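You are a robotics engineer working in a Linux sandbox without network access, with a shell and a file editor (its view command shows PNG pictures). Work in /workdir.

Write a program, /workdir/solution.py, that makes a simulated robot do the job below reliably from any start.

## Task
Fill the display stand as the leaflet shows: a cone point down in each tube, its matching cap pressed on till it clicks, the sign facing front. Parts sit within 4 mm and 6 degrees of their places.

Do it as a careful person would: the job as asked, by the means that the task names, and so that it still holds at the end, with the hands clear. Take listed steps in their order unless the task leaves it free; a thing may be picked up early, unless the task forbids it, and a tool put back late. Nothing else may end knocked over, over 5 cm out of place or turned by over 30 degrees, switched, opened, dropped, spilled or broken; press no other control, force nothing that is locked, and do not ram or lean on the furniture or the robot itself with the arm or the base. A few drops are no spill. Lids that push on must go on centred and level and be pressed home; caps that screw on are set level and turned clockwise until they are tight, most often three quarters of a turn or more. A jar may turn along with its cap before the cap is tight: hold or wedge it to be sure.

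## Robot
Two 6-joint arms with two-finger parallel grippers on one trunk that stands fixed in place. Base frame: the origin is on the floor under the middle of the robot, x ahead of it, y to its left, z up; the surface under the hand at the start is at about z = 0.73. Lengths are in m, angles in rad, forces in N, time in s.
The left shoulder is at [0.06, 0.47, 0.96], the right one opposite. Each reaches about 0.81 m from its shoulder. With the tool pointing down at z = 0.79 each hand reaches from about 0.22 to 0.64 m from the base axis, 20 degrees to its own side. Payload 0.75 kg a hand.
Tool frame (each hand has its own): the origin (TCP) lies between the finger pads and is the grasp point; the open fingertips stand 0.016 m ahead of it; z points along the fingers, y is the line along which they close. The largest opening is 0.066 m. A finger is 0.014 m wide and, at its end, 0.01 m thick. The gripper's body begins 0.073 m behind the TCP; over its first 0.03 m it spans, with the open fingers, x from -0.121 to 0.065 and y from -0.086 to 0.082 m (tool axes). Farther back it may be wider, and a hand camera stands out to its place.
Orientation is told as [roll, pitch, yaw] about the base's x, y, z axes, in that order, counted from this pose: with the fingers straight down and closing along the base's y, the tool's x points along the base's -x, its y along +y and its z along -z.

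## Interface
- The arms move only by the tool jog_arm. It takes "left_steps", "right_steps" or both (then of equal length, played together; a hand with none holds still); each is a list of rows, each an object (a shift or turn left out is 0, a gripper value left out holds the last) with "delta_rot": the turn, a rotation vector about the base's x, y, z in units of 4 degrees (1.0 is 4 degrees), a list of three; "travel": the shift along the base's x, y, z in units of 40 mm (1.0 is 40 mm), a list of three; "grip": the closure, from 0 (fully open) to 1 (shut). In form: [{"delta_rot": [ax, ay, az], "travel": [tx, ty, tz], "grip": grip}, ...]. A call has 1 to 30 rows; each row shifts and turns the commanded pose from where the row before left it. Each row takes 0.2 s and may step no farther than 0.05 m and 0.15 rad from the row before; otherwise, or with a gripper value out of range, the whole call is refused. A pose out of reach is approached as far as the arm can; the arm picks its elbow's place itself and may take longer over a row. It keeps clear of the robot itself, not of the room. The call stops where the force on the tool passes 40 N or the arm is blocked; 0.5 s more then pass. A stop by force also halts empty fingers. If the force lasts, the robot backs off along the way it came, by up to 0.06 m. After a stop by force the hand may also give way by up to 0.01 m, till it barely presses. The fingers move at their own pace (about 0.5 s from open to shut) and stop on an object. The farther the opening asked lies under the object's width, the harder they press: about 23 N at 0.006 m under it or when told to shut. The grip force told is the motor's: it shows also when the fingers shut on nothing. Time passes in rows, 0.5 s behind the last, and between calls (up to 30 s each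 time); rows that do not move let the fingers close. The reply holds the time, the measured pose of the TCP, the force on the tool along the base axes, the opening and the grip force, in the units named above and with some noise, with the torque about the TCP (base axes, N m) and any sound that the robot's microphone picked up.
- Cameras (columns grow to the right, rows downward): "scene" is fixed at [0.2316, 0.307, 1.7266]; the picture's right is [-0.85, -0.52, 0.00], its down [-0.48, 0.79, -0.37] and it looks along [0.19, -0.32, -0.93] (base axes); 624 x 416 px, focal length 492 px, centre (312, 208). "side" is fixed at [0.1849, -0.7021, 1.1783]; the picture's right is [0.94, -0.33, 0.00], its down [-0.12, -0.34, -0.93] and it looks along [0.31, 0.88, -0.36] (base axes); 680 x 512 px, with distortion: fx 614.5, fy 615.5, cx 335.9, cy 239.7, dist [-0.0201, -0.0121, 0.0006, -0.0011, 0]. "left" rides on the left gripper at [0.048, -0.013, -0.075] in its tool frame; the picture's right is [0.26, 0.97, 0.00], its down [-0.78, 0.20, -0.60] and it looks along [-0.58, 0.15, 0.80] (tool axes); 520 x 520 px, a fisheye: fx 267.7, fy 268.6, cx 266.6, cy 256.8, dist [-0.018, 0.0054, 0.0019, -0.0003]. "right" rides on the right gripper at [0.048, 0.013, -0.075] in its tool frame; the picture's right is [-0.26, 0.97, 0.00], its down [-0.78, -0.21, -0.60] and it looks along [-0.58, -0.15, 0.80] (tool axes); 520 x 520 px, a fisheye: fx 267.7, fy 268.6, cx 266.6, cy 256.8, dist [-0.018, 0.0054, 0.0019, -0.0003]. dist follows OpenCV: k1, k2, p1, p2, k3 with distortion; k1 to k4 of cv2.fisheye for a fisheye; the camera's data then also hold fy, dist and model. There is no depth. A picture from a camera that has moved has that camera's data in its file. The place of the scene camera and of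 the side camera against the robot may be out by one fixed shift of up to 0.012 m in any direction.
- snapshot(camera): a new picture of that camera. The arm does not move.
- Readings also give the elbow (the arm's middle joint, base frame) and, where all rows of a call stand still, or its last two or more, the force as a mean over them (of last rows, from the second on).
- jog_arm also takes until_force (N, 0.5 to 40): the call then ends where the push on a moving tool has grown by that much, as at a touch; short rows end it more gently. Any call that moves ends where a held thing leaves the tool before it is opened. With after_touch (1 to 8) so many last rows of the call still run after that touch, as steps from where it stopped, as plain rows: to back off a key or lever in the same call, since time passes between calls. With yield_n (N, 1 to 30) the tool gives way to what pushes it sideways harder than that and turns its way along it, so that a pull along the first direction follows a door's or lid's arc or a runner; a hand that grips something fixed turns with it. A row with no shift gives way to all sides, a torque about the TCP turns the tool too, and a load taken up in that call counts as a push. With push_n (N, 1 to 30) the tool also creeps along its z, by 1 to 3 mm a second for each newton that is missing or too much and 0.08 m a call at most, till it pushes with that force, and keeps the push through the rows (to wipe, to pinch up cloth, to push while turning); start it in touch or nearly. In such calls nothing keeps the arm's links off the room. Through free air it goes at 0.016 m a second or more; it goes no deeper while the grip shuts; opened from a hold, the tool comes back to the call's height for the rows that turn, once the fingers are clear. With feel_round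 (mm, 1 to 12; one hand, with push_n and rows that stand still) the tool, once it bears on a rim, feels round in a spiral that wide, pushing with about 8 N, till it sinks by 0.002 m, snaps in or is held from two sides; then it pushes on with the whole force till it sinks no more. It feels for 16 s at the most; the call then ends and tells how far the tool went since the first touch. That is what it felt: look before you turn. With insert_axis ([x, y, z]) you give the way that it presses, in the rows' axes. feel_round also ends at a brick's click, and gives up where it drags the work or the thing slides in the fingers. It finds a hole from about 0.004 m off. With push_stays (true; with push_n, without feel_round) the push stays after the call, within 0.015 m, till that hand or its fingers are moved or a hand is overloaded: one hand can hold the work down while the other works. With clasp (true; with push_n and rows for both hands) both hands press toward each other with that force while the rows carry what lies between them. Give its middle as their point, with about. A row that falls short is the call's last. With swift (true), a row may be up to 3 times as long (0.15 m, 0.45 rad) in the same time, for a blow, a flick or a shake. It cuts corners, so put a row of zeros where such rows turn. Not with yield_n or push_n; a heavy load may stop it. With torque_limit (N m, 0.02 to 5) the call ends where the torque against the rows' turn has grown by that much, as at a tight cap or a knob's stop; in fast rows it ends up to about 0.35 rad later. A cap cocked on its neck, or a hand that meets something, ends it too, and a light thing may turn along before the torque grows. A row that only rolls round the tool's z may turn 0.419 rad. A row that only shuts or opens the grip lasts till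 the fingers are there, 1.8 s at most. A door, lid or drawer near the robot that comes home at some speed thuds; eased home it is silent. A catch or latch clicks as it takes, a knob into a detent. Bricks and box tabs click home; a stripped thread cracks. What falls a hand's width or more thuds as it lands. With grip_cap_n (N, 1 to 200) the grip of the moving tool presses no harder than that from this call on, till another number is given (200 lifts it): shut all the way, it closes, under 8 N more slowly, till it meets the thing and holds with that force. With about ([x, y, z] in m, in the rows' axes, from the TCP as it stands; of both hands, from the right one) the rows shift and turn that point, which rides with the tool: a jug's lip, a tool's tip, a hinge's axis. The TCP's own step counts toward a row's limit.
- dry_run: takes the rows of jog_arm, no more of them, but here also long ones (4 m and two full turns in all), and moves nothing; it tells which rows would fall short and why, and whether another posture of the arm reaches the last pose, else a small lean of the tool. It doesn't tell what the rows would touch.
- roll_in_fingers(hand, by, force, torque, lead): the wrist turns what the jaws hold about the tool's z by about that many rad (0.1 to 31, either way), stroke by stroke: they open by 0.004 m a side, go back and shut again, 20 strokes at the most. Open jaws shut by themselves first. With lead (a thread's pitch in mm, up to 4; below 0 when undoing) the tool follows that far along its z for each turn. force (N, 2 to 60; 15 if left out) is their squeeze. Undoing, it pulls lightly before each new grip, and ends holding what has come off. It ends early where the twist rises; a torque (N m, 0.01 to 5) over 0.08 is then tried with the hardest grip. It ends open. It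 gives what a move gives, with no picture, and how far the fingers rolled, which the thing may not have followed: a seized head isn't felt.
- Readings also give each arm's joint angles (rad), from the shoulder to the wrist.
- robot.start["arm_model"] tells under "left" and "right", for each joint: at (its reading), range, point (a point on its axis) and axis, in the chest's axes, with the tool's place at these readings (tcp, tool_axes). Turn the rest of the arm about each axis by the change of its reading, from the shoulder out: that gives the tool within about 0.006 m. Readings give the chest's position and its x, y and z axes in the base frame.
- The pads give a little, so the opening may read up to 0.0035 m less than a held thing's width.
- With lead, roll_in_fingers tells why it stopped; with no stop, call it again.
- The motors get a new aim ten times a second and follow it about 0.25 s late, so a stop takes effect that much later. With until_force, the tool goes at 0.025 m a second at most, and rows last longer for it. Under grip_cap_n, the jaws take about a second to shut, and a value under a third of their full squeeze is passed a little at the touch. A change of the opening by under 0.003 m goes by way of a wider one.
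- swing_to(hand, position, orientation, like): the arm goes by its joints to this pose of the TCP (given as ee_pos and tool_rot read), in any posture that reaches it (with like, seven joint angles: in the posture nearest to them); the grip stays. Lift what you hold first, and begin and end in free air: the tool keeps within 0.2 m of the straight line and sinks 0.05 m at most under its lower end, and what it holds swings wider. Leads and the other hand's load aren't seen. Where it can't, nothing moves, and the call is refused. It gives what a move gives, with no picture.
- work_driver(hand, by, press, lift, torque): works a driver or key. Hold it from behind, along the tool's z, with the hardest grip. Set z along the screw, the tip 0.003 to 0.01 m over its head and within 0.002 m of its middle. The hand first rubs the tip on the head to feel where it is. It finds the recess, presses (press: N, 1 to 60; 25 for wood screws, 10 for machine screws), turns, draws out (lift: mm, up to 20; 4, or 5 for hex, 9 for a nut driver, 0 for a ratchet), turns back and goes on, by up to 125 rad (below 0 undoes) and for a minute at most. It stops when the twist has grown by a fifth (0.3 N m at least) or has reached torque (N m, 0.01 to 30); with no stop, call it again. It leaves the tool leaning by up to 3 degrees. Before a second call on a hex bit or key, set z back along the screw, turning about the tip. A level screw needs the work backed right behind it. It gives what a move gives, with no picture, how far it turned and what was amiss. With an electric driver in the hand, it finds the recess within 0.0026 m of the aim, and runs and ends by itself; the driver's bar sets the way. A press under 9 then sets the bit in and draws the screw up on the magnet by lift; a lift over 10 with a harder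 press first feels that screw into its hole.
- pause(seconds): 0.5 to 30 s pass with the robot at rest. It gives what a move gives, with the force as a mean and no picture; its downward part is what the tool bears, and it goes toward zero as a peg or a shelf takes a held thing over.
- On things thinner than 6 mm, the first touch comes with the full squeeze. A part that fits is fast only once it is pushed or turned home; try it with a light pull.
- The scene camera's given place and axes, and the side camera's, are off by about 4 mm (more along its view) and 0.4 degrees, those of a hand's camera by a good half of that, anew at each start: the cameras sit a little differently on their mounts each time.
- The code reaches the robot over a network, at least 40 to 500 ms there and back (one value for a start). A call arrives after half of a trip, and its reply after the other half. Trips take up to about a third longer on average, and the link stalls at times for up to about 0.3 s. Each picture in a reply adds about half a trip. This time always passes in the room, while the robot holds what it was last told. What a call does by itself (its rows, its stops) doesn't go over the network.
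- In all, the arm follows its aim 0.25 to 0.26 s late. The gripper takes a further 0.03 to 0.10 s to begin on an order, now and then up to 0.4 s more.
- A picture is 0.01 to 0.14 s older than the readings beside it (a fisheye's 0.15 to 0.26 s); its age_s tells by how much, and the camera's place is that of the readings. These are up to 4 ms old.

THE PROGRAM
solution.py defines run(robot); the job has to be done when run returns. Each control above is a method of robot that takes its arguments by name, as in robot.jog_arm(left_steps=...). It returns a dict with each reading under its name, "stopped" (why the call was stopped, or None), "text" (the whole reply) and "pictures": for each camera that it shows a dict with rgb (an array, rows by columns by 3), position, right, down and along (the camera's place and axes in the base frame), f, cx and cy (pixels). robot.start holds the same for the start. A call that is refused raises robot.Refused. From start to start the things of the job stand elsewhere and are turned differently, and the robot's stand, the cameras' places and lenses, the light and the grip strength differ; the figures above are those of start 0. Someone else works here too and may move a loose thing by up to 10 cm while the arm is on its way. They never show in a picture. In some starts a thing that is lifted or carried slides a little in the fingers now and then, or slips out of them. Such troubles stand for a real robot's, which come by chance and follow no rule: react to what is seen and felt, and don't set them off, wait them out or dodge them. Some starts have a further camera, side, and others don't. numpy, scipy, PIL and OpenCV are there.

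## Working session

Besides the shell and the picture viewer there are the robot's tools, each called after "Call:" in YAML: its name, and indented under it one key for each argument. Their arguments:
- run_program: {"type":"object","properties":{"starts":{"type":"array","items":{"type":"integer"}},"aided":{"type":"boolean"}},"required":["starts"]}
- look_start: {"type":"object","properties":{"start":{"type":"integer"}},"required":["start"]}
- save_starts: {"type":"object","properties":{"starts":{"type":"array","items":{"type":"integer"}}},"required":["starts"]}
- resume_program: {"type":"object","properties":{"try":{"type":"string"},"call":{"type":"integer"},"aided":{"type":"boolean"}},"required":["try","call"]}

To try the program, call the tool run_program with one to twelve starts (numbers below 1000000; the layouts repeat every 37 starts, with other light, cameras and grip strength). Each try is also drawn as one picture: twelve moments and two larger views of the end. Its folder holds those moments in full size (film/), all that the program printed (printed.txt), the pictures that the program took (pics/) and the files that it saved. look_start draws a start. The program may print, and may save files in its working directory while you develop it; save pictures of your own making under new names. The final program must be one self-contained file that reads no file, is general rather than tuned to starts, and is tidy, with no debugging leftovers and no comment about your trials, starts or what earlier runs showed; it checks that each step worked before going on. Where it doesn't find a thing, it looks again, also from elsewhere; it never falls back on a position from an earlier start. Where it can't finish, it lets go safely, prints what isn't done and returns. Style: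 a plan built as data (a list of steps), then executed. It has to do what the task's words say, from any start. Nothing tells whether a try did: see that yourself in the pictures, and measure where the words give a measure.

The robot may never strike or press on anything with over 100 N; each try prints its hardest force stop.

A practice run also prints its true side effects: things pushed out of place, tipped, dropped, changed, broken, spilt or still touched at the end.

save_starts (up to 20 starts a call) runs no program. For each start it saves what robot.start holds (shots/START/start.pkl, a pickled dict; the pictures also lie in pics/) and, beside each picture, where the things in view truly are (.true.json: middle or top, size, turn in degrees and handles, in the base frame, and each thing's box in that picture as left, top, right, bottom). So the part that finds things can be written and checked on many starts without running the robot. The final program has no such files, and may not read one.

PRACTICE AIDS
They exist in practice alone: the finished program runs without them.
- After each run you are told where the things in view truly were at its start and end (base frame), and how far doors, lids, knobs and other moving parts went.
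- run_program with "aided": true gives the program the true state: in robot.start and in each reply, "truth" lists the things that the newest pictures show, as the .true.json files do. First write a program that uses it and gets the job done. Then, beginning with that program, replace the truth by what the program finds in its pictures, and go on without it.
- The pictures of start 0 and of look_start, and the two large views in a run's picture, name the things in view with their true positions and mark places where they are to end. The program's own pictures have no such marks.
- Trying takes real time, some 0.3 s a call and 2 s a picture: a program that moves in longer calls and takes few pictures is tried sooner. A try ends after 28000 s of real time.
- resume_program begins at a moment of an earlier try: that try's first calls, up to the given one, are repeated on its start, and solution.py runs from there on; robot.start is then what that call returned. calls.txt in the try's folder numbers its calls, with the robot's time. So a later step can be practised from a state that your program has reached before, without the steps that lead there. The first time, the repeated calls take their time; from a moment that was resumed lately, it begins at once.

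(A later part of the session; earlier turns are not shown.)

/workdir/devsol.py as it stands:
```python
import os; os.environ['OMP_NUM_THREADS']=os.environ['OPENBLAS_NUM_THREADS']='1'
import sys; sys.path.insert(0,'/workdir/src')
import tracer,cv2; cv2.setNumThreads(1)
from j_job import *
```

View /workdir/v/a.png

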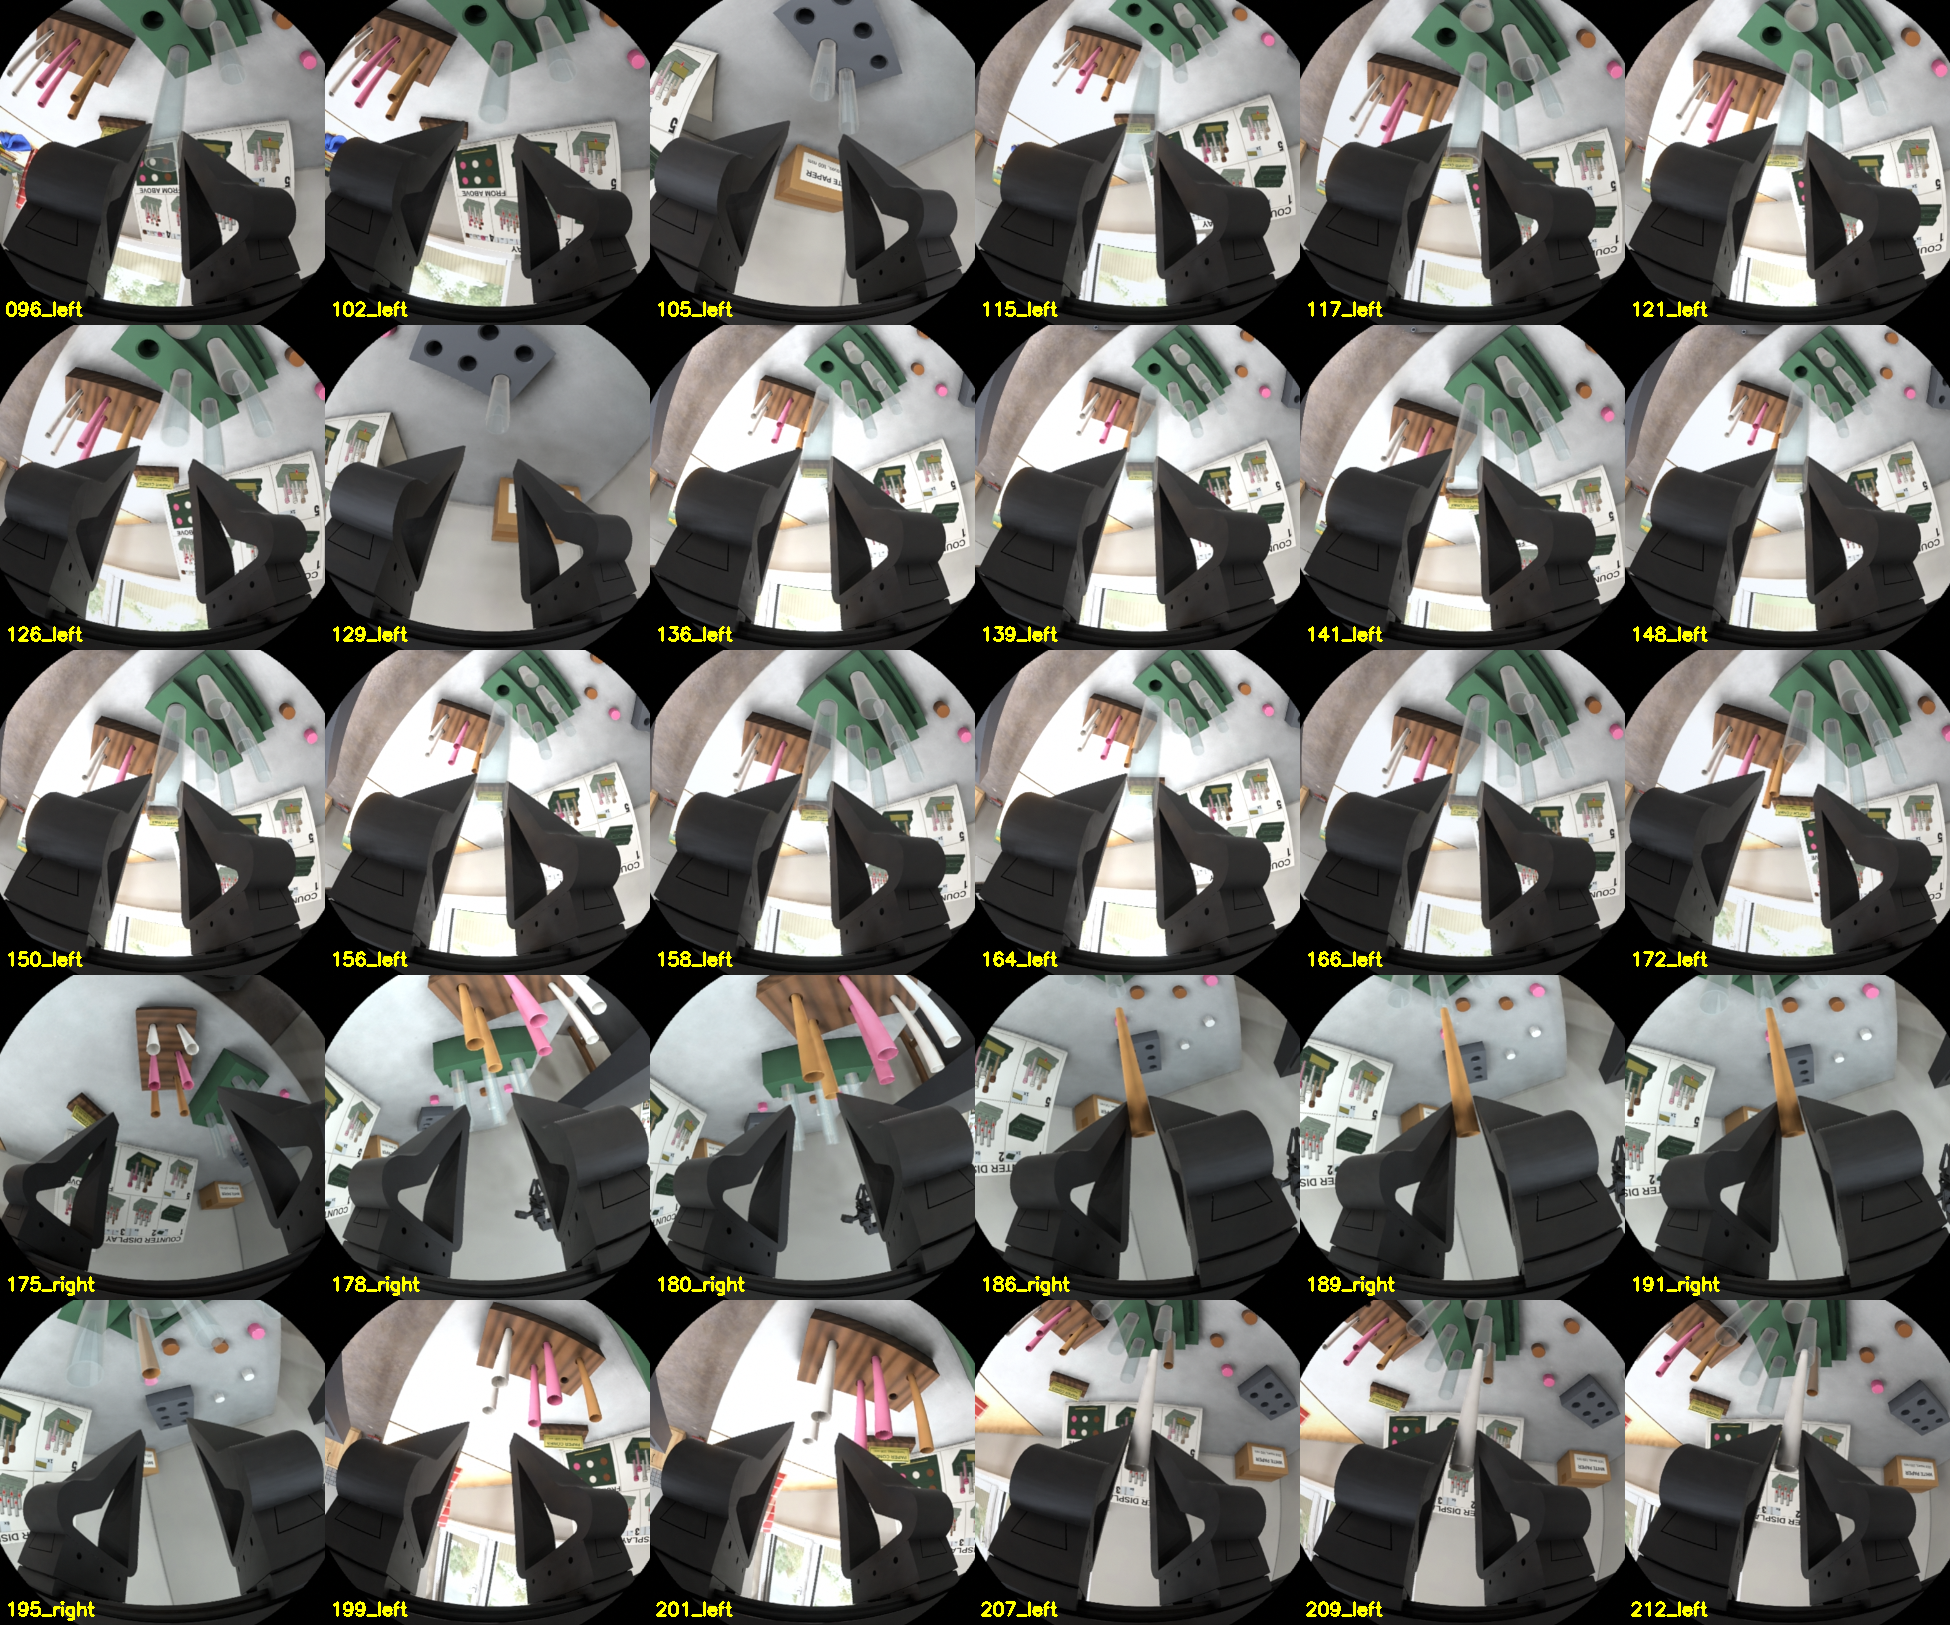

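```bash
cd /workdir && cp devsol.py solution.py
```

```text
(no output)
```

Call:
run_program:
  starts: [444,443,447,448,449,450,451,452,453,454,455,456]

```text
start 444: the program ran to its end; ended at 794 s after 377 calls; force stops 0; side effects: none; picture: runs/037_start444/film.png
truly, at the start (base frame, m): display stand middle [0.431, 0.054, 0.758], turned -172.0 degrees; clear tube middle [0.58, 0.376, 0.795], turned -113.0 degrees; brown cone middle [0.45, -0.069, 0.792], turned -61.0 degrees; clear tube middle [0.562, 0.333, 0.795], turned -113.0 degrees; white cone middle [0.371, -0.112, 0.792], turned -61.0 degrees; clear tube middle [0.545, 0.291, 0.795], turned -113.0 degrees; pink cone middle [0.411, -0.09, 0.792], turned -61.0 degrees; clear tube middle [0.622, 0.358, 0.795], turned -113.0 degrees; brown cone middle [0.468, -0.102, 0.792], turned -61.0 degrees; clear tube middle [0.605, 0.316, 0.795], turned -113.0 degrees; white cone middle [0.389, -0.145, 0.792], turned -61.0 degrees; clear tube middle [0.587, 0.273, 0.795], turned -113.0 degrees; pink cone middle [0.429, -0.124, 0.792], turned -61.0 degrees; sign middle [0.624, -0.186, 0.757], turned -123.0 degrees; brown cap middle [0.483, 0.157, 0.738], turned 143.0 degrees; white cap middle [0.47, 0.37, 0.738], turned -109.0 degrees
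truly, at the end (base frame, m): display stand middle [0.431, 0.054, 0.758], turned -172.0 degrees; clear tube middle [0.385, 0.059, 0.797], turned -148.0 degrees; brown cone middle [0.482, 0.024, 0.816], turned -88.0 degrees; clear tube middle [0.43, 0.066, 0.797], turned -172.0 degrees; white cone middle [0.429, 0.067, 0.797], turned -24.0 degrees; clear tube middle [0.475, 0.072, 0.797], turned -174.0 degrees; pink cone middle [0.384, 0.059, 0.796], turned 8.0 degrees; clear tube middle [0.391, 0.012, 0.816], turned -159.0 degrees; brown cone middle [0.476, 0.072, 0.797], turned -100.0 degrees; clear tube middle [0.436, 0.018, 0.816], turned 176.0 degrees; white cone middle [0.437, 0.02, 0.816], turned -15.0 degrees; clear tube middle [0.482, 0.025, 0.816], turned -160.0 degrees; pink cone middle [0.39, 0.012, 0.816], turned -50.0 degrees; sign middle [0.424, 0.102, 0.757], turned -172.0 degrees; brown cap middle [0.475, 0.072, 0.853], turned 151.0 degrees; white cap middle [0.43, 0.066, 0.853], turned -137.0 degrees
done

start 443: the program ran to its end; ended at 853 s after 401 calls; force stops 0; side effects: none; picture: runs/037_start443/film.png
truly, at the start (base frame, m): display stand middle [0.48, 0.086, 0.758], turned 35.0 degrees; clear tube middle [0.511, 0.335, 0.795], turned -63.0 degrees; brown cone middle [0.401, -0.06, 0.792], turned -66.0 degrees; clear tube middle [0.532, 0.294, 0.795], turned -63.0 degrees; white cone middle [0.319, -0.097, 0.792], turned -66.0 degrees; clear tube middle [0.553, 0.253, 0.795], turned -63.0 degrees; pink cone middle [0.36, -0.079, 0.792], turned -66.0 degrees; clear tube middle [0.552, 0.356, 0.795], turned -63.0 degrees; brown cone middle [0.416, -0.095, 0.792], turned -66.0 degrees; clear tube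 middle [0.573, 0.315, 0.795], turned -63.0 degrees; white cone middle [0.334, -0.132, 0.792], turned -66.0 degrees; clear tube middle [0.594, 0.275, 0.795], turned -63.0 degrees; pink cone middle [0.375, -0.113, 0.792], turned -66.0 degrees; sign middle [0.528, -0.179, 0.757], turned -97.0 degrees; brown cap middle [0.297, 0.134, 0.738], turned 151.0 degrees; white cap middle [0.292, 0.325, 0.738], turned -105.0 degrees
truly, at the end (base frame, m): display stand middle [0.48, 0.086, 0.758], turned 35.0 degrees; clear tube middle [0.45, 0.049, 0.797], turned -96.0 degrees; brown cone middle [0.45, 0.051, 0.797], turned -72.0 degrees; clear tube middle [0.422, 0.089, 0.816], turned -94.0 degrees; white cone middle [0.486, 0.076, 0.796], turned -46.0 degrees; clear tube middle [0.525, 0.103, 0.797], turned -74.0 degrees; pink cone middle [0.525, 0.104, 0.797], turned -37.0 degrees; clear tube middle [0.497, 0.141, 0.816], turned -84.0 degrees; brown cone middle [0.422, 0.089, 0.816], turned -88.0 degrees; clear tube middle [0.459, 0.115, 0.816], turned -61.0 degrees; white cone middle [0.459, 0.116, 0.816], turned -72.0 degrees; clear tube middle [0.487, 0.076, 0.797], turned -72.0 degrees; pink cone middle [0.496, 0.143, 0.816], turned -56.0 degrees; sign middle [0.508, 0.046, 0.757], turned 35.0 degrees; brown cap middle [0.45, 0.049, 0.853], turned -150.0 degrees; white cap middle [0.459, 0.115, 0.873], turned -118.0 degrees
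done

start 447: the program ran to its end; ended at 718 s after 362 calls; force stops 0; side effects: none; picture: runs/037_start447/film.png
truly, at the start (base frame, m): display stand middle [0.343, 0.14, 0.758], turned -57.0 degrees; clear tube middle [0.518, 0.301, 0.795], turned -92.0 degrees; brown cone middle [0.384, -0.03, 0.792], turned -73.0 degrees; clear tube middle [0.517, 0.255, 0.795], turned -92.0 degrees; white cone middle [0.298, -0.055, 0.792], turned -73.0 degrees; clear tube middle [0.515, 0.209, 0.795], turned -92.0 degrees; pink cone middle [0.341, -0.042, 0.792], turned -73.0 degrees; clear tube middle [0.564, 0.3, 0.795], turned -92.0 degrees; brown cone middle [0.395, -0.066, 0.792], turned -73.0 degrees; clear tube middle [0.563, 0.254, 0.795], turned -92.0 degrees; white cone middle [0.309, -0.092, 0.792], turned -73.0 degrees; clear tube middle [0.561, 0.208, 0.795], turned -92.0 degrees; pink cone middle [0.352, -0.079, 0.792], turned -73.0 degrees; sign middle [0.509, -0.208, 0.757], turned -55.0 degrees; brown cap middle [0.312, 0.274, 0.738], turned -90.0 degrees; white cap middle [0.368, 0.402, 0.738], turned -114.0 degrees
truly, at the end (base frame, m): display stand middle [0.343, 0.141, 0.758], turned -57.0 degrees; clear tube middle [0.359, 0.096, 0.797], turned -91.0 degrees; brown cone middle [0.308, 0.171, 0.796], turned -57.0 degrees; clear tube middle [0.333, 0.135, 0.797], turned -92.0 degrees; white cone middle [0.334, 0.133, 0.796], turned -69.0 degrees; clear tube middle [0.308, 0.172, 0.797], turned -105.0 degrees; pink cone middle [0.356, 0.095, 0.797], turned -63.0 degrees; clear tube middle [0.399, 0.123, 0.816], turned -92.0 degrees; brown cone middle [0.347, 0.2, 0.817], turned -16.0 degrees; clear tube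 middle [0.373, 0.161, 0.816], turned -90.0 degrees; white cone middle [0.373, 0.162, 0.816], turned -45.0 degrees; clear tube middle [0.348, 0.199, 0.816], turned -101.0 degrees; pink cone middle [0.398, 0.122, 0.816], turned -104.0 degrees; sign middle [0.303, 0.114, 0.757], turned -57.0 degrees; brown cap middle [0.348, 0.199, 0.873], turned -1.0 degrees; white cap middle [0.333, 0.135, 0.853], turned -110.0 degrees
done

start 448: the program ran to its end; ended at 728 s after 386 calls; force stops 0; side effects: none; picture: runs/037_start448/film.png
truly, at the start (base frame, m): display stand middle [0.418, -0.018, 0.758], turned -71.0 degrees; clear tube middle [0.535, 0.223, 0.795], turned -101.0 degrees; brown cone middle [0.54, -0.17, 0.792], turned -89.0 degrees; clear tube middle [0.527, 0.178, 0.795], turned -101.0 degrees; white cone middle [0.45, -0.172, 0.792], turned -89.0 degrees; clear tube middle [0.518, 0.132, 0.795], turned -101.0 degrees; pink cone middle [0.495, -0.171, 0.792], turned -89.0 degrees; clear tube middle [0.581, 0.214, 0.795], turned -101.0 degrees; brown cone middle [0.541, -0.208, 0.792], turned -89.0 degrees; clear tube middle [0.572, 0.169, 0.795], turned -101.0 degrees; white cone middle [0.451, -0.21, 0.792], turned -89.0 degrees; clear tube middle [0.563, 0.124, 0.795], turned -101.0 degrees; pink cone middle [0.496, -0.209, 0.792], turned -89.0 degrees; sign middle [0.356, -0.216, 0.757], turned -116.0 degrees; brown cap middle [0.446, 0.113, 0.738], turned -70.0 degrees; white cap middle [0.45, 0.287, 0.738], turned -97.0 degrees
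truly, at the end (base frame, m): display stand middle [0.418, -0.017, 0.758], turned -71.0 degrees; clear tube middle [0.421, -0.065, 0.797], turned -97.0 degrees; brown cone middle [0.437, 0.037, 0.816], turned -60.0 degrees; clear tube middle [0.406, -0.021, 0.797], turned -106.0 degrees; white cone middle [0.45, -0.006, 0.817], turned -46.0 degrees; clear tube middle [0.392, 0.022, 0.797], turned -119.0 degrees; pink cone middle [0.465, -0.051, 0.817], turned -62.0 degrees; clear tube middle [0.468, -0.049, 0.816], turned -95.0 degrees; brown cone middle [0.391, 0.021, 0.796], turned -92.0 degrees; clear tube middle [0.452, -0.006, 0.816], turned -107.0 degrees; white cone middle [0.405, -0.022, 0.796], turned -82.0 degrees; clear tube middle [0.437, 0.037, 0.816], turned -120.0 degrees; pink cone middle [0.422, -0.066, 0.796], turned -97.0 degrees; sign middle [0.372, -0.033, 0.757], turned -71.0 degrees; brown cap middle [0.437, 0.037, 0.873], turned -69.0 degrees; white cap middle [0.406, -0.021, 0.853], turned -72.0 degrees
done

start 449: the program ran to its end; ended at 817 s after 386 calls; force stops 0; side effects: none; picture: runs/037_start449/film.png
truly, at the start (base frame, m): display stand middle [0.399, 0.091, 0.758], turned -171.0 degrees; clear tube middle [0.485, 0.353, 0.795], turned -94.0 degrees; brown cone middle [0.522, -0.081, 0.792], turned -67.0 degrees; clear tube middle [0.482, 0.307, 0.795], turned -94.0 degrees; white cone middle [0.439, -0.116, 0.792], turned -67.0 degrees; clear tube middle [0.479, 0.261, 0.795], turned -94.0 degrees; pink cone middle [0.48, -0.098, 0.792], turned -67.0 degrees; clear tube middle [0.531, 0.35, 0.795], turned -94.0 degrees; brown cone middle [0.536, -0.116, 0.792], turned -67.0 degrees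; clear tube middle [0.528, 0.304, 0.795], turned -94.0 degrees; white cone middle [0.453, -0.151, 0.792], turned -67.0 degrees; clear tube middle [0.525, 0.258, 0.795], turned -94.0 degrees; pink cone middle [0.495, -0.133, 0.792], turned -67.0 degrees; sign middle [0.405, -0.307, 0.757], turned -110.0 degrees; brown cap middle [0.229, 0.168, 0.738], turned -93.0 degrees; white cap middle [0.426, 0.196, 0.738], turned 126.0 degrees
truly, at the end (base frame, m): display stand middle [0.399, 0.091, 0.758], turned -171.0 degrees; clear tube middle [0.442, 0.11, 0.797], turned -87.0 degrees; brown cone middle [0.449, 0.063, 0.816], turned -74.0 degrees; clear tube middle [0.397, 0.103, 0.797], turned -87.0 degrees; white cone middle [0.398, 0.102, 0.797], turned 7.0 degrees; clear tube middle [0.352, 0.096, 0.797], turned -116.0 degrees; pink cone middle [0.353, 0.096, 0.797], turned -5.0 degrees; clear tube middle [0.45, 0.063, 0.816], turned -98.0 degrees; brown cone middle [0.442, 0.109, 0.797], turned -98.0 degrees; clear tube middle [0.405, 0.055, 0.816], turned -98.0 degrees; white cone middle [0.404, 0.054, 0.817], turned -12.0 degrees; clear tube middle [0.359, 0.048, 0.816], turned -136.0 degrees; pink cone middle [0.357, 0.048, 0.817], turned -32.0 degrees; sign middle [0.392, 0.139, 0.757], turned -171.0 degrees; brown cap middle [0.45, 0.063, 0.873], turned 0.0 degrees; white cap middle [0.405, 0.055, 0.873], turned 39.0 degrees
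done

start 450: the program ran to its end; ended at 731 s after 380 calls; force stops 0; side effects: none; picture: runs/037_start450/film.png
truly, at the start (base frame, m): display stand middle [0.427, 0.131, 0.758], turned -87.0 degrees; clear tube middle [0.56, 0.333, 0.795], turned -77.0 degrees; brown cone middle [0.487, -0.032, 0.792], turned -98.0 degrees; clear tube middle [0.571, 0.289, 0.795], turned -77.0 degrees; white cone middle [0.397, -0.02, 0.792], turned -98.0 degrees; clear tube middle [0.581, 0.244, 0.795], turned -77.0 degrees; pink cone middle [0.442, -0.026, 0.792], turned -98.0 degrees; clear tube middle [0.605, 0.344, 0.795], turned -77.0 degrees; brown cone middle [0.481, -0.07, 0.792], turned -98.0 degrees; clear tube middle [0.615, 0.299, 0.795], turned -77.0 degrees; white cone middle [0.392, -0.057, 0.792], turned -98.0 degrees; clear tube middle [0.626, 0.254, 0.795], turned -77.0 degrees; pink cone middle [0.437, -0.064, 0.792], turned -98.0 degrees; sign middle [0.584, -0.182, 0.757], turned -128.0 degrees; brown cap middle [0.395, 0.256, 0.738], turned -118.0 degrees; white cap middle [0.379, 0.325, 0.738], turned -91.0 degrees
truly, at the end (base frame, m): display stand middle [0.427, 0.131, 0.758], turned -87.0 degrees; clear tube middle [0.418, 0.084, 0.797], turned -87.0 degrees; brown cone middle [0.413, 0.177, 0.796], turned -75.0 degrees; clear tube middle [0.415, 0.13, 0.797], turned -86.0 degrees; white cone middle [0.417, 0.129, 0.797], turned -86.0 degrees; clear tube middle [0.412, 0.177, 0.797], turned -97.0 degrees; pink cone middle [0.419, 0.083, 0.797], turned -74.0 degrees; clear tube middle [0.466, 0.087, 0.816], turned -87.0 degrees; brown cone middle [0.461, 0.178, 0.816], turned 46.0 degrees; clear tube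 middle [0.463, 0.133, 0.816], turned -86.0 degrees; white cone middle [0.463, 0.132, 0.816], turned -62.0 degrees; clear tube middle [0.461, 0.179, 0.816], turned -74.0 degrees; pink cone middle [0.465, 0.086, 0.817], turned -75.0 degrees; sign middle [0.378, 0.129, 0.757], turned -87.0 degrees; brown cap middle [0.412, 0.177, 0.853], turned -144.0 degrees; white cap middle [0.463, 0.133, 0.873], turned -106.0 degrees
done

start 451: the program ran to its end; ended at 866 s after 369 calls; force stops 0; side effects: none; picture: runs/037_start451/film.png
truly, at the start (base frame, m): display stand middle [0.362, 0.084, 0.758], turned -80.0 degrees; clear tube middle [0.432, 0.334, 0.795], turned -82.0 degrees; brown cone middle [0.366, -0.127, 0.792], turned -93.0 degrees; clear tube middle [0.438, 0.289, 0.795], turned -82.0 degrees; white cone middle [0.276, -0.121, 0.792], turned -93.0 degrees; clear tube middle [0.445, 0.243, 0.795], turned -82.0 degrees; pink cone middle [0.321, -0.124, 0.792], turned -93.0 degrees; clear tube middle [0.477, 0.341, 0.795], turned -82.0 degrees; brown cone middle [0.364, -0.165, 0.792], turned -93.0 degrees; clear tube middle [0.484, 0.295, 0.795], turned -82.0 degrees; white cone middle [0.274, -0.159, 0.792], turned -93.0 degrees; clear tube middle [0.49, 0.25, 0.795], turned -82.0 degrees; pink cone middle [0.319, -0.162, 0.792], turned -93.0 degrees; sign middle [0.372, -0.294, 0.757], turned -113.0 degrees; brown cap middle [0.202, 0.17, 0.738], turned -70.0 degrees; white cap middle [0.343, 0.37, 0.738], turned -105.0 degrees
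truly, at the end (base frame, m): display stand middle [0.362, 0.084, 0.758], turned -80.0 degrees; clear tube middle [0.358, 0.036, 0.797], turned -105.0 degrees; brown cone middle [0.388, 0.135, 0.817], turned -23.0 degrees; clear tube middle [0.35, 0.082, 0.797], turned -104.0 degrees; white cone middle [0.35, 0.082, 0.796], turned -56.0 degrees; clear tube middle [0.343, 0.128, 0.797], turned -99.0 degrees; pink cone middle [0.357, 0.036, 0.796], turned -105.0 degrees; clear tube middle [0.406, 0.044, 0.816], turned -104.0 degrees; brown cone middle [0.342, 0.128, 0.796], turned -140.0 degrees; clear tube middle [0.398, 0.09, 0.816], turned -92.0 degrees; white cone middle [0.398, 0.092, 0.817], turned -104.0 degrees; clear tube middle [0.39, 0.135, 0.816], turned -117.0 degrees; pink cone middle [0.407, 0.044, 0.816], turned -52.0 degrees; sign middle [0.314, 0.076, 0.757], turned -80.0 degrees; brown cap middle [0.39, 0.135, 0.873], turned 103.0 degrees; white cap middle [0.398, 0.09, 0.873], turned -124.0 degrees
done

start 452: the program ran to its end; ended at 721 s after 367 calls; force stops 0; side effects: none; picture: runs/037_start452/film.png
truly, at the start (base frame, m): display stand middle [0.416, -0.028, 0.758], turned -20.0 degrees; clear tube middle [0.515, 0.286, 0.795], turned -112.0 degrees; brown cone middle [0.403, -0.165, 0.792], turned -87.0 degrees; clear tube middle [0.497, 0.244, 0.795], turned -112.0 degrees; white cone middle [0.313, -0.171, 0.792], turned -87.0 degrees; clear tube middle [0.48, 0.201, 0.795], turned -112.0 degrees; pink cone middle [0.358, -0.168, 0.792], turned -87.0 degrees; clear tube middle [0.557, 0.268, 0.795], turned -112.0 degrees; brown cone middle [0.405, -0.203, 0.792], turned -87.0 degrees; clear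 tube middle [0.54, 0.226, 0.795], turned -112.0 degrees; white cone middle [0.316, -0.209, 0.792], turned -87.0 degrees; clear tube middle [0.522, 0.183, 0.795], turned -112.0 degrees; pink cone middle [0.36, -0.206, 0.792], turned -87.0 degrees; sign middle [0.437, -0.308, 0.757], turned -97.0 degrees; brown cap middle [0.326, 0.106, 0.738], turned -97.0 degrees; white cap middle [0.377, 0.282, 0.738], turned -104.0 degrees
truly, at the end (base frame, m): display stand middle [0.416, -0.028, 0.758], turned -20.0 degrees; clear tube middle [0.456, -0.056, 0.797], turned -104.0 degrees; brown cone middle [0.386, 0.021, 0.816], turned -69.0 degrees; clear tube middle [0.369, -0.024, 0.797], turned -104.0 degrees; white cone middle [0.412, -0.038, 0.797], turned -90.0 degrees; clear tube middle [0.385, 0.022, 0.816], turned -128.0 degrees; pink cone middle [0.47, -0.01, 0.816], turned -46.0 degrees; clear tube middle [0.412, -0.04, 0.797], turned -116.0 degrees; brown cone middle [0.369, -0.024, 0.796], turned -93.0 degrees; clear tube middle [0.472, -0.01, 0.816], turned -116.0 degrees; white cone middle [0.428, 0.004, 0.816], turned -33.0 degrees; clear tube middle [0.428, 0.005, 0.816], turned -129.0 degrees; pink cone middle [0.454, -0.055, 0.797], turned -94.0 degrees; sign middle [0.4, -0.074, 0.757], turned -20.0 degrees; brown cap middle [0.385, 0.022, 0.873], turned -129.0 degrees; white cap middle [0.412, -0.04, 0.853], turned -70.0 degrees
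press a white cap on tube 2: the white cap is not where it was
done

start 453: the program ran to its end; ended at 746 s after 362 calls; force stops 0; side effects: none; picture: runs/037_start453/film.png
truly, at the start (base frame, m): display stand middle [0.352, 0.023, 0.758], turned -122.0 degrees; clear tube middle [0.473, 0.271, 0.795], turned -62.0 degrees; brown cone middle [0.48, -0.178, 0.792], turned -90.0 degrees; clear tube middle [0.495, 0.231, 0.795], turned -62.0 degrees; white cone middle [0.39, -0.178, 0.792], turned -90.0 degrees; clear tube middle [0.516, 0.19, 0.795], turned -62.0 degrees; pink cone middle [0.435, -0.178, 0.792], turned -90.0 degrees; clear tube middle [0.514, 0.293, 0.795], turned -62.0 degrees; brown cone middle [0.481, -0.216, 0.792], turned -90.0 degrees; clear tube middle [0.535, 0.252, 0.795], turned -62.0 degrees; white cone middle [0.391, -0.216, 0.792], turned -90.0 degrees; clear tube middle [0.557, 0.212, 0.795], turned -62.0 degrees; pink cone middle [0.436, -0.216, 0.792], turned -90.0 degrees; sign middle [0.282, -0.181, 0.757], turned -88.0 degrees; brown cap middle [0.305, 0.152, 0.738], turned -59.0 degrees; white cap middle [0.399, 0.305, 0.738], turned -79.0 degrees
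truly, at the end (base frame, m): display stand middle [0.352, 0.024, 0.758], turned -122.0 degrees; clear tube middle [0.316, -0.009, 0.797], turned -109.0 degrees; brown cone middle [0.367, 0.07, 0.796], turned -111.0 degrees; clear tube middle [0.358, -0.035, 0.816], turned -105.0 degrees; white cone middle [0.34, 0.029, 0.797], turned -98.0 degrees; clear tube middle [0.382, 0.004, 0.816], turned -100.0 degrees; pink cone middle [0.317, -0.008, 0.796], turned -86.0 degrees; clear tube middle [0.341, 0.03, 0.797], turned -99.0 degrees; brown cone middle [0.405, 0.044, 0.817], turned -24.0 degrees; clear tube middle [0.367, 0.069, 0.797], turned -86.0 degrees; white cone middle [0.382, 0.005, 0.817], turned -74.0 degrees; clear tube middle [0.407, 0.043, 0.816], turned -86.0 degrees; pink cone middle [0.356, -0.035, 0.817], turned -63.0 degrees; sign middle [0.311, 0.05, 0.757], turned -122.0 degrees; brown cap middle [0.367, 0.069, 0.853], turned -73.0 degrees; white cap middle [0.341, 0.03, 0.853], turned -132.0 degrees
done

start 454: the program ran to its end; ended at 870 s after 398 calls; force stops 0; side effects: none; picture: runs/037_start454/film.png
truly, at the start (base frame, m): display stand middle [0.365, 0.074, 0.758], turned -3.0 degrees; clear tube middle [0.5, 0.149, 0.795], turned -94.0 degrees; brown cone middle [0.421, -0.072, 0.792], turned -78.0 degrees; clear tube middle [0.497, 0.103, 0.795], turned -94.0 degrees; white cone middle [0.333, -0.09, 0.792], turned -78.0 degrees; clear tube middle [0.494, 0.057, 0.795], turned -94.0 degrees; pink cone middle [0.377, -0.081, 0.792], turned -78.0 degrees; clear tube middle [0.546, 0.146, 0.795], turned -94.0 degrees; brown cone middle [0.429, -0.109, 0.792], turned -78.0 degrees; clear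 tube middle [0.543, 0.1, 0.795], turned -94.0 degrees; white cone middle [0.341, -0.128, 0.792], turned -78.0 degrees; clear tube middle [0.54, 0.054, 0.795], turned -94.0 degrees; pink cone middle [0.385, -0.118, 0.792], turned -78.0 degrees; sign middle [0.503, -0.299, 0.757], turned -75.0 degrees; brown cap middle [0.236, 0.057, 0.738], turned -88.0 degrees; white cap middle [0.415, 0.257, 0.738], turned -78.0 degrees
truly, at the end (base frame, m): display stand middle [0.365, 0.074, 0.758], turned -3.0 degrees; clear tube middle [0.41, 0.059, 0.797], turned -98.0 degrees; brown cone middle [0.321, 0.109, 0.817], turned -94.0 degrees; clear tube middle [0.365, 0.062, 0.797], turned -98.0 degrees; white cone middle [0.364, 0.06, 0.797], turned -108.0 degrees; clear tube middle [0.413, 0.107, 0.816], turned -99.0 degrees; pink cone middle [0.41, 0.06, 0.796], turned -39.0 degrees; clear tube middle [0.319, 0.063, 0.797], turned -101.0 degrees; brown cone middle [0.317, 0.062, 0.797], turned -71.0 degrees; clear tube middle [0.366, 0.11, 0.816], turned -122.0 degrees; white cone middle [0.366, 0.11, 0.816], turned -86.0 degrees; clear tube middle [0.321, 0.111, 0.816], turned -61.0 degrees; pink cone middle [0.414, 0.106, 0.816], turned -128.0 degrees; sign middle [0.362, 0.025, 0.757], turned -3.0 degrees; brown cap middle [0.319, 0.063, 0.853], turned -117.0 degrees; white cap middle [0.365, 0.062, 0.853], turned -92.0 degrees
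done

start 455: the program ran to its end; ended at 786 s after 368 calls; force stops 0; side effects: none; picture: runs/037_start455/film.png
truly, at the start (base frame, m): display stand middle [0.345, 0.0, 0.758], turned -89.0 degrees; clear tube middle [0.463, 0.281, 0.795], turned -101.0 degrees; brown cone middle [0.489, -0.143, 0.792], turned -100.0 degrees; clear tube middle [0.454, 0.236, 0.795], turned -101.0 degrees; white cone middle [0.401, -0.127, 0.792], turned -100.0 degrees; clear tube middle [0.446, 0.191, 0.795], turned -101.0 degrees; pink cone middle [0.445, -0.135, 0.792], turned -100.0 degrees; clear tube middle [0.508, 0.273, 0.795], turned -101.0 degrees; brown cone middle [0.482, -0.18, 0.792], turned -100.0 degrees; clear tube middle [0.499, 0.227, 0.795], turned -101.0 degrees; white cone middle [0.394, -0.164, 0.792], turned -100.0 degrees; clear tube middle [0.491, 0.182, 0.795], turned -101.0 degrees; pink cone middle [0.438, -0.172, 0.792], turned -100.0 degrees; sign middle [0.259, -0.211, 0.757], turned -58.0 degrees; brown cap middle [0.211, 0.083, 0.738], turned 59.0 degrees; white cap middle [0.257, 0.154, 0.738], turned -53.0 degrees
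truly, at the end (base frame, m): display stand middle [0.346, 0.0, 0.758], turned -89.0 degrees; clear tube middle [0.334, -0.046, 0.797], turned -114.0 degrees; brown cone middle [0.379, 0.047, 0.817], turned -66.0 degrees; clear tube middle [0.334, 0.0, 0.797], turned -113.0 degrees; white cone middle [0.381, 0.001, 0.816], turned -89.0 degrees; clear tube middle [0.333, 0.046, 0.797], turned -113.0 degrees; pink cone middle [0.381, -0.044, 0.817], turned -91.0 degrees; clear tube middle [0.383, -0.045, 0.816], turned -101.0 degrees; brown cone middle [0.331, 0.047, 0.797], turned -63.0 degrees; clear tube middle [0.381, 0.0, 0.816], turned -101.0 degrees; white cone middle [0.334, 0.001, 0.796], turned -89.0 degrees; clear tube middle [0.381, 0.047, 0.816], turned -126.0 degrees; pink cone middle [0.333, -0.047, 0.797], turned -88.0 degrees; sign middle [0.297, 0.0, 0.757], turned -89.0 degrees; brown cap middle [0.381, 0.047, 0.873], turned -174.0 degrees; white cap middle [0.334, 0.0, 0.853], turned -70.0 degrees
done

start 456: the program ran to its end; ended at 791 s after 387 calls; force stops 0; side effects: none; picture: runs/037_start456/film.png
truly, at the start (base frame, m): display stand middle [0.496, 0.1, 0.758], turned -84.0 degrees; clear tube middle [0.634, 0.374, 0.795], turned -92.0 degrees; brown cone middle [0.506, -0.066, 0.792], turned -91.0 degrees; clear tube middle [0.632, 0.328, 0.795], turned -92.0 degrees; white cone middle [0.416, -0.064, 0.792], turned -91.0 degrees; clear tube middle [0.63, 0.282, 0.795], turned -92.0 degrees; pink cone middle [0.461, -0.065, 0.792], turned -91.0 degrees; clear tube middle [0.68, 0.372, 0.795], turned -92.0 degrees; brown cone middle [0.505, -0.104, 0.792], turned -91.0 degrees; clear tube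 middle [0.678, 0.326, 0.795], turned -92.0 degrees; white cone middle [0.415, -0.102, 0.792], turned -91.0 degrees; clear tube middle [0.676, 0.28, 0.795], turned -92.0 degrees; pink cone middle [0.46, -0.103, 0.792], turned -91.0 degrees; sign middle [0.491, -0.25, 0.757], turned -85.0 degrees; brown cap middle [0.39, 0.232, 0.738], turned -86.0 degrees; white cap middle [0.448, 0.402, 0.738], turned -94.0 degrees
truly, at the end (base frame, m): display stand middle [0.496, 0.101, 0.758], turned -84.0 degrees; clear tube middle [0.489, 0.053, 0.797], turned -95.0 degrees; brown cone middle [0.528, 0.151, 0.817], turned -120.0 degrees; clear tube middle [0.484, 0.099, 0.797], turned -96.0 degrees; white cone middle [0.484, 0.1, 0.796], turned -84.0 degrees; clear tube middle [0.479, 0.145, 0.797], turned -120.0 degrees; pink cone middle [0.489, 0.055, 0.796], turned -123.0 degrees; clear tube middle [0.537, 0.058, 0.816], turned -108.0 degrees; brown cone middle [0.479, 0.147, 0.797], turned -169.0 degrees; clear tube middle [0.532, 0.104, 0.816], turned -120.0 degrees; white cone middle [0.532, 0.106, 0.817], turned -91.0 degrees; clear tube middle [0.527, 0.15, 0.816], turned -131.0 degrees; pink cone middle [0.538, 0.058, 0.816], turned -109.0 degrees; sign middle [0.448, 0.096, 0.757], turned -84.0 degrees; brown cap middle [0.527, 0.15, 0.873], turned -110.0 degrees; white cap middle [0.484, 0.099, 0.853], turned -117.0 degrees
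done
```

```bash
cd /workdir && cp good_036.py solution.py && grep -c "" runs/037*/log.txt && grep -H "TROUBLE\|sign error" runs/037*/log.txt
```

```text
runs/037_start443/log.txt:828
runs/037_start444/log.txt:793
runs/037_start447/log.txt:766
runs/037_start448/log.txt:829
runs/037_start449/log.txt:796
runs/037_start450/log.txt:796
runs/037_start451/log.txt:770
runs/037_start452/log.txt:784
runs/037_start453/log.txt:750
runs/037_start454/log.txt:856
runs/037_start455/log.txt:763
runs/037_start456/log.txt:806
runs/037_start443/log.txt:sign error [ -0.9   0.7  -0.2 158.1  -1.8  -3.1] (t821)
runs/037_start443/log.txt:sign error [ -1.1   0.3  -0.1 -11.6  -1.   -1.2] (t845)
runs/037_start444/log.txt:sign error [ 0.1  0.1  0.2 -2.4  0.4 -0.3] (t788)
runs/037_start447/log.txt:sign error [ 0.5  0.   0.4 -7.3  3.   1.5] (t710)
runs/037_start448/log.txt:sign error [-0.   0.   0.2 -9.1  1.9 -0.5] (t722)
runs/037_start449/log.txt:sign error [-0.2  0.   0.3 -0.5  0.3 -0.1] (t811)
runs/037_start450/log.txt:sign error [-0.3 -0.1  0.  -3.9  2.1 -0.3] (t724)
runs/037_start451/log.txt:sign error [-0.2  0.1  0.3 -9.8  2.3  1.9] (t858)
runs/037_start452/log.txt:TROUBLE the white cap is not where it was (t484)
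runs/037_start452/log.txt:sign error [ -0.1   0.    0.4 -15.1  -1.3  -0.5] (t715)
runs/037_start453/log.txt:sign error [-0.8  0.3  0.1 -4.9 -2.4 -1.5] (t738)
runs/037_start454/log.txt:sign error [ -1.5   0.    0.1 -15.8  -5.   -1.3] (t863)
runs/037_start455/log.txt:sign error [ 0.  -0.   0.3 -5.1  3.3  1.4] (t779)
runs/037_start456/log.txt:sign error [-8.000e-01  6.000e-01  2.000e-01  1.484e+02 -1.000e-01  2.000e-01] (t754)
runs/037_start456/log.txt:sign error [ -0.9   0.1   0.3 -11.2   1.3  -0.3] (t784)
```

```bash
cd /workdir && for r in 026 027 028 029 030 031 032 033 034 036 037; do echo -n "$r: $(ls -d runs/${r}_* | wc -l) runs; "; done; echo; grep -H ":" runs/02[6-9]*/printed.txt runs/03*/printed.txt | sed 's/runs\///; s/\/printed.txt:/  /' | cut -c1-170; echo; grep -l "slipped" runs/*/printed.txt
```

```text
026: 12 runs; 027: 12 runs; 028: 1 runs; 029: 12 runs; 030: 1 runs; 031: 12 runs; 032: 12 runs; 033: 12 runs; 034: 12 runs; 036: 12 runs; 037: 12 runs; 
026_start203  stand the sign in its slot: no sign can be brought to its place
026_start203  stand the sign in its slot: no sign can be brought to its place
026_start203  stand the sign in its slot: no sign can be brought to its place
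026_start203  stand the sign in its slot: no sign can be brought to its place
026_start203  stand the sign in its slot: no sign can be brought to its place
026_start203  not done: stand the sign in its slot
027_start215  put a pink cone in tube 6: the cone has missed its tube
027_start245  press a pink cap on tube 3: the pink cap is not where it was
028_start7  left hand would fall short: row 3 (row 3: the arm would meet the robot's body; short by 0.04 m and 0.0 rad; no clear posture reaches the last pose from here)
029_start225  press a pink cap on tube 6: the pink cap is not where it was
029_start229  press a white cap on tube 5: the arm fell short
029_start229  press a white cap on tube 5: the arm fell short
029_start266  put a white cone in tube 5: the cone has missed its tube
029_start266  press a white cap on tube 5: not found: white cap
029_start266  press a white cap on tube 5: not found: white cap
029_start266  press a white cap on tube 5: not found: white cap
029_start266  press a white cap on tube 5: not found: white cap
029_start266  press a white cap on tube 5: not found: white cap
029_start266  not done: press a white cap on tube 5; press a brown cap on tube 4; tell the sign's front; stand the sign in its slot
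029_start303  press a brown cap on tube 1: the brown cap is not where it was
029_start303  press a white cap on tube 5: not found: white cap
029_start303  press a white cap on tube 5: not found: white cap
029_start303  press a white cap on tube 5: not found: white cap
029_start303  press a white cap on tube 5: not found: white cap
029_start303  press a white cap on tube 5: not found: white cap
029_start303  not done: press a white cap on tube 5; press a brown cap on tube 4; tell the sign's front; stand the sign in its slot
031_start220  press a white cap on tube 2: the white cap is not where it was
031_start231  put a white cone in tube 2: the cone has missed its tube
031_start232  press a brown cap on tube 4: the jaws have missed the brown cap
031_start235  press a pink cap on tube 6: the pink cap catches on the rim
031_start266  stand a tube in hole 1: the tube catches on the rim
031_start266  press a pink cap on tube 3: the pink cap is not where it was
031_start303  press a brown cap on tube 1: the brown cap is not where it was
032_start404  press a pink cap on tube 3: the pink cap is not where it was
032_start406  press a pink cap on tube 3: the pink cap is not where it was
033_start420  press a white cap on tube 5: the white cap is not where it was
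034_start434  stand the sign in its slot: the sign catches on the rim
034_start434  stand the sign in its slot: the sign catches on the rim
034_start434  stand the sign in its slot: the stand is not where it was
035_start434  press a white cap on tube 2: the white cap catches on the rim
035_start434  stand the sign in its slot: the sign catches on the rim
035_start434  stand the sign in its slot: the stand is not where it was
035_start434  stand the sign in its slot: the sign has slid in the fingers
035_start434  stand the sign in its slot: the sign has slipped out of the hand
035_start434  stand the sign in its slot: the sign has fallen and can't be taken up again
035_start434  not done: stand the sign in its slot
036_start434  put a white cone in tube 5: the cone has missed its tube
036_start439  press a white cap on tube 2: the white cap is not where it was
036_start443  stand the sign in its slot: the sign won't stand upright
036_start444  stand a tube in hole 6: the tube sticks on its way down
036_start444  stand a tube in hole 6: the tube sticks on its way down
036_start444  stand a tube in hole 6: the tube sticks on its way down
036_start446  press a white cap on tube 5: the white cap is not where it was
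037_start452  press a white cap on tube 2: the white cap is not where it was

runs/024_start100/printed.txt
runs/024_start101/printed.txt
runs/024_start102/printed.txt
runs/024_start104/printed.txt
runs/025_start101/printed.txt
runs/025_start104/printed.txt
runs/025_start105/printed.txt
runs/025_start106/printed.txt
runs/035_start434/printed.txt
```

```bash
cd /workdir; grep -H "SLID" runs/03[1-7]*/log.txt | cut -c1-170 | head -40
```

```text
runs/035_start434/log.txt:    SLID [-5.  0. -1. -3. -7.  3.] sign 0.71(0.75)/31 s2.0 x -2.8 -0.3 3.9 -4.2 7.1 0.0
runs/035_start434/log.txt:    SLID [ -2.  -0.  -2.   5. -25.  -4.] sign 0.71(0.72)/31 s1.4 x 0.5 0.2 1.5 6.1 24.5 -0.0
```

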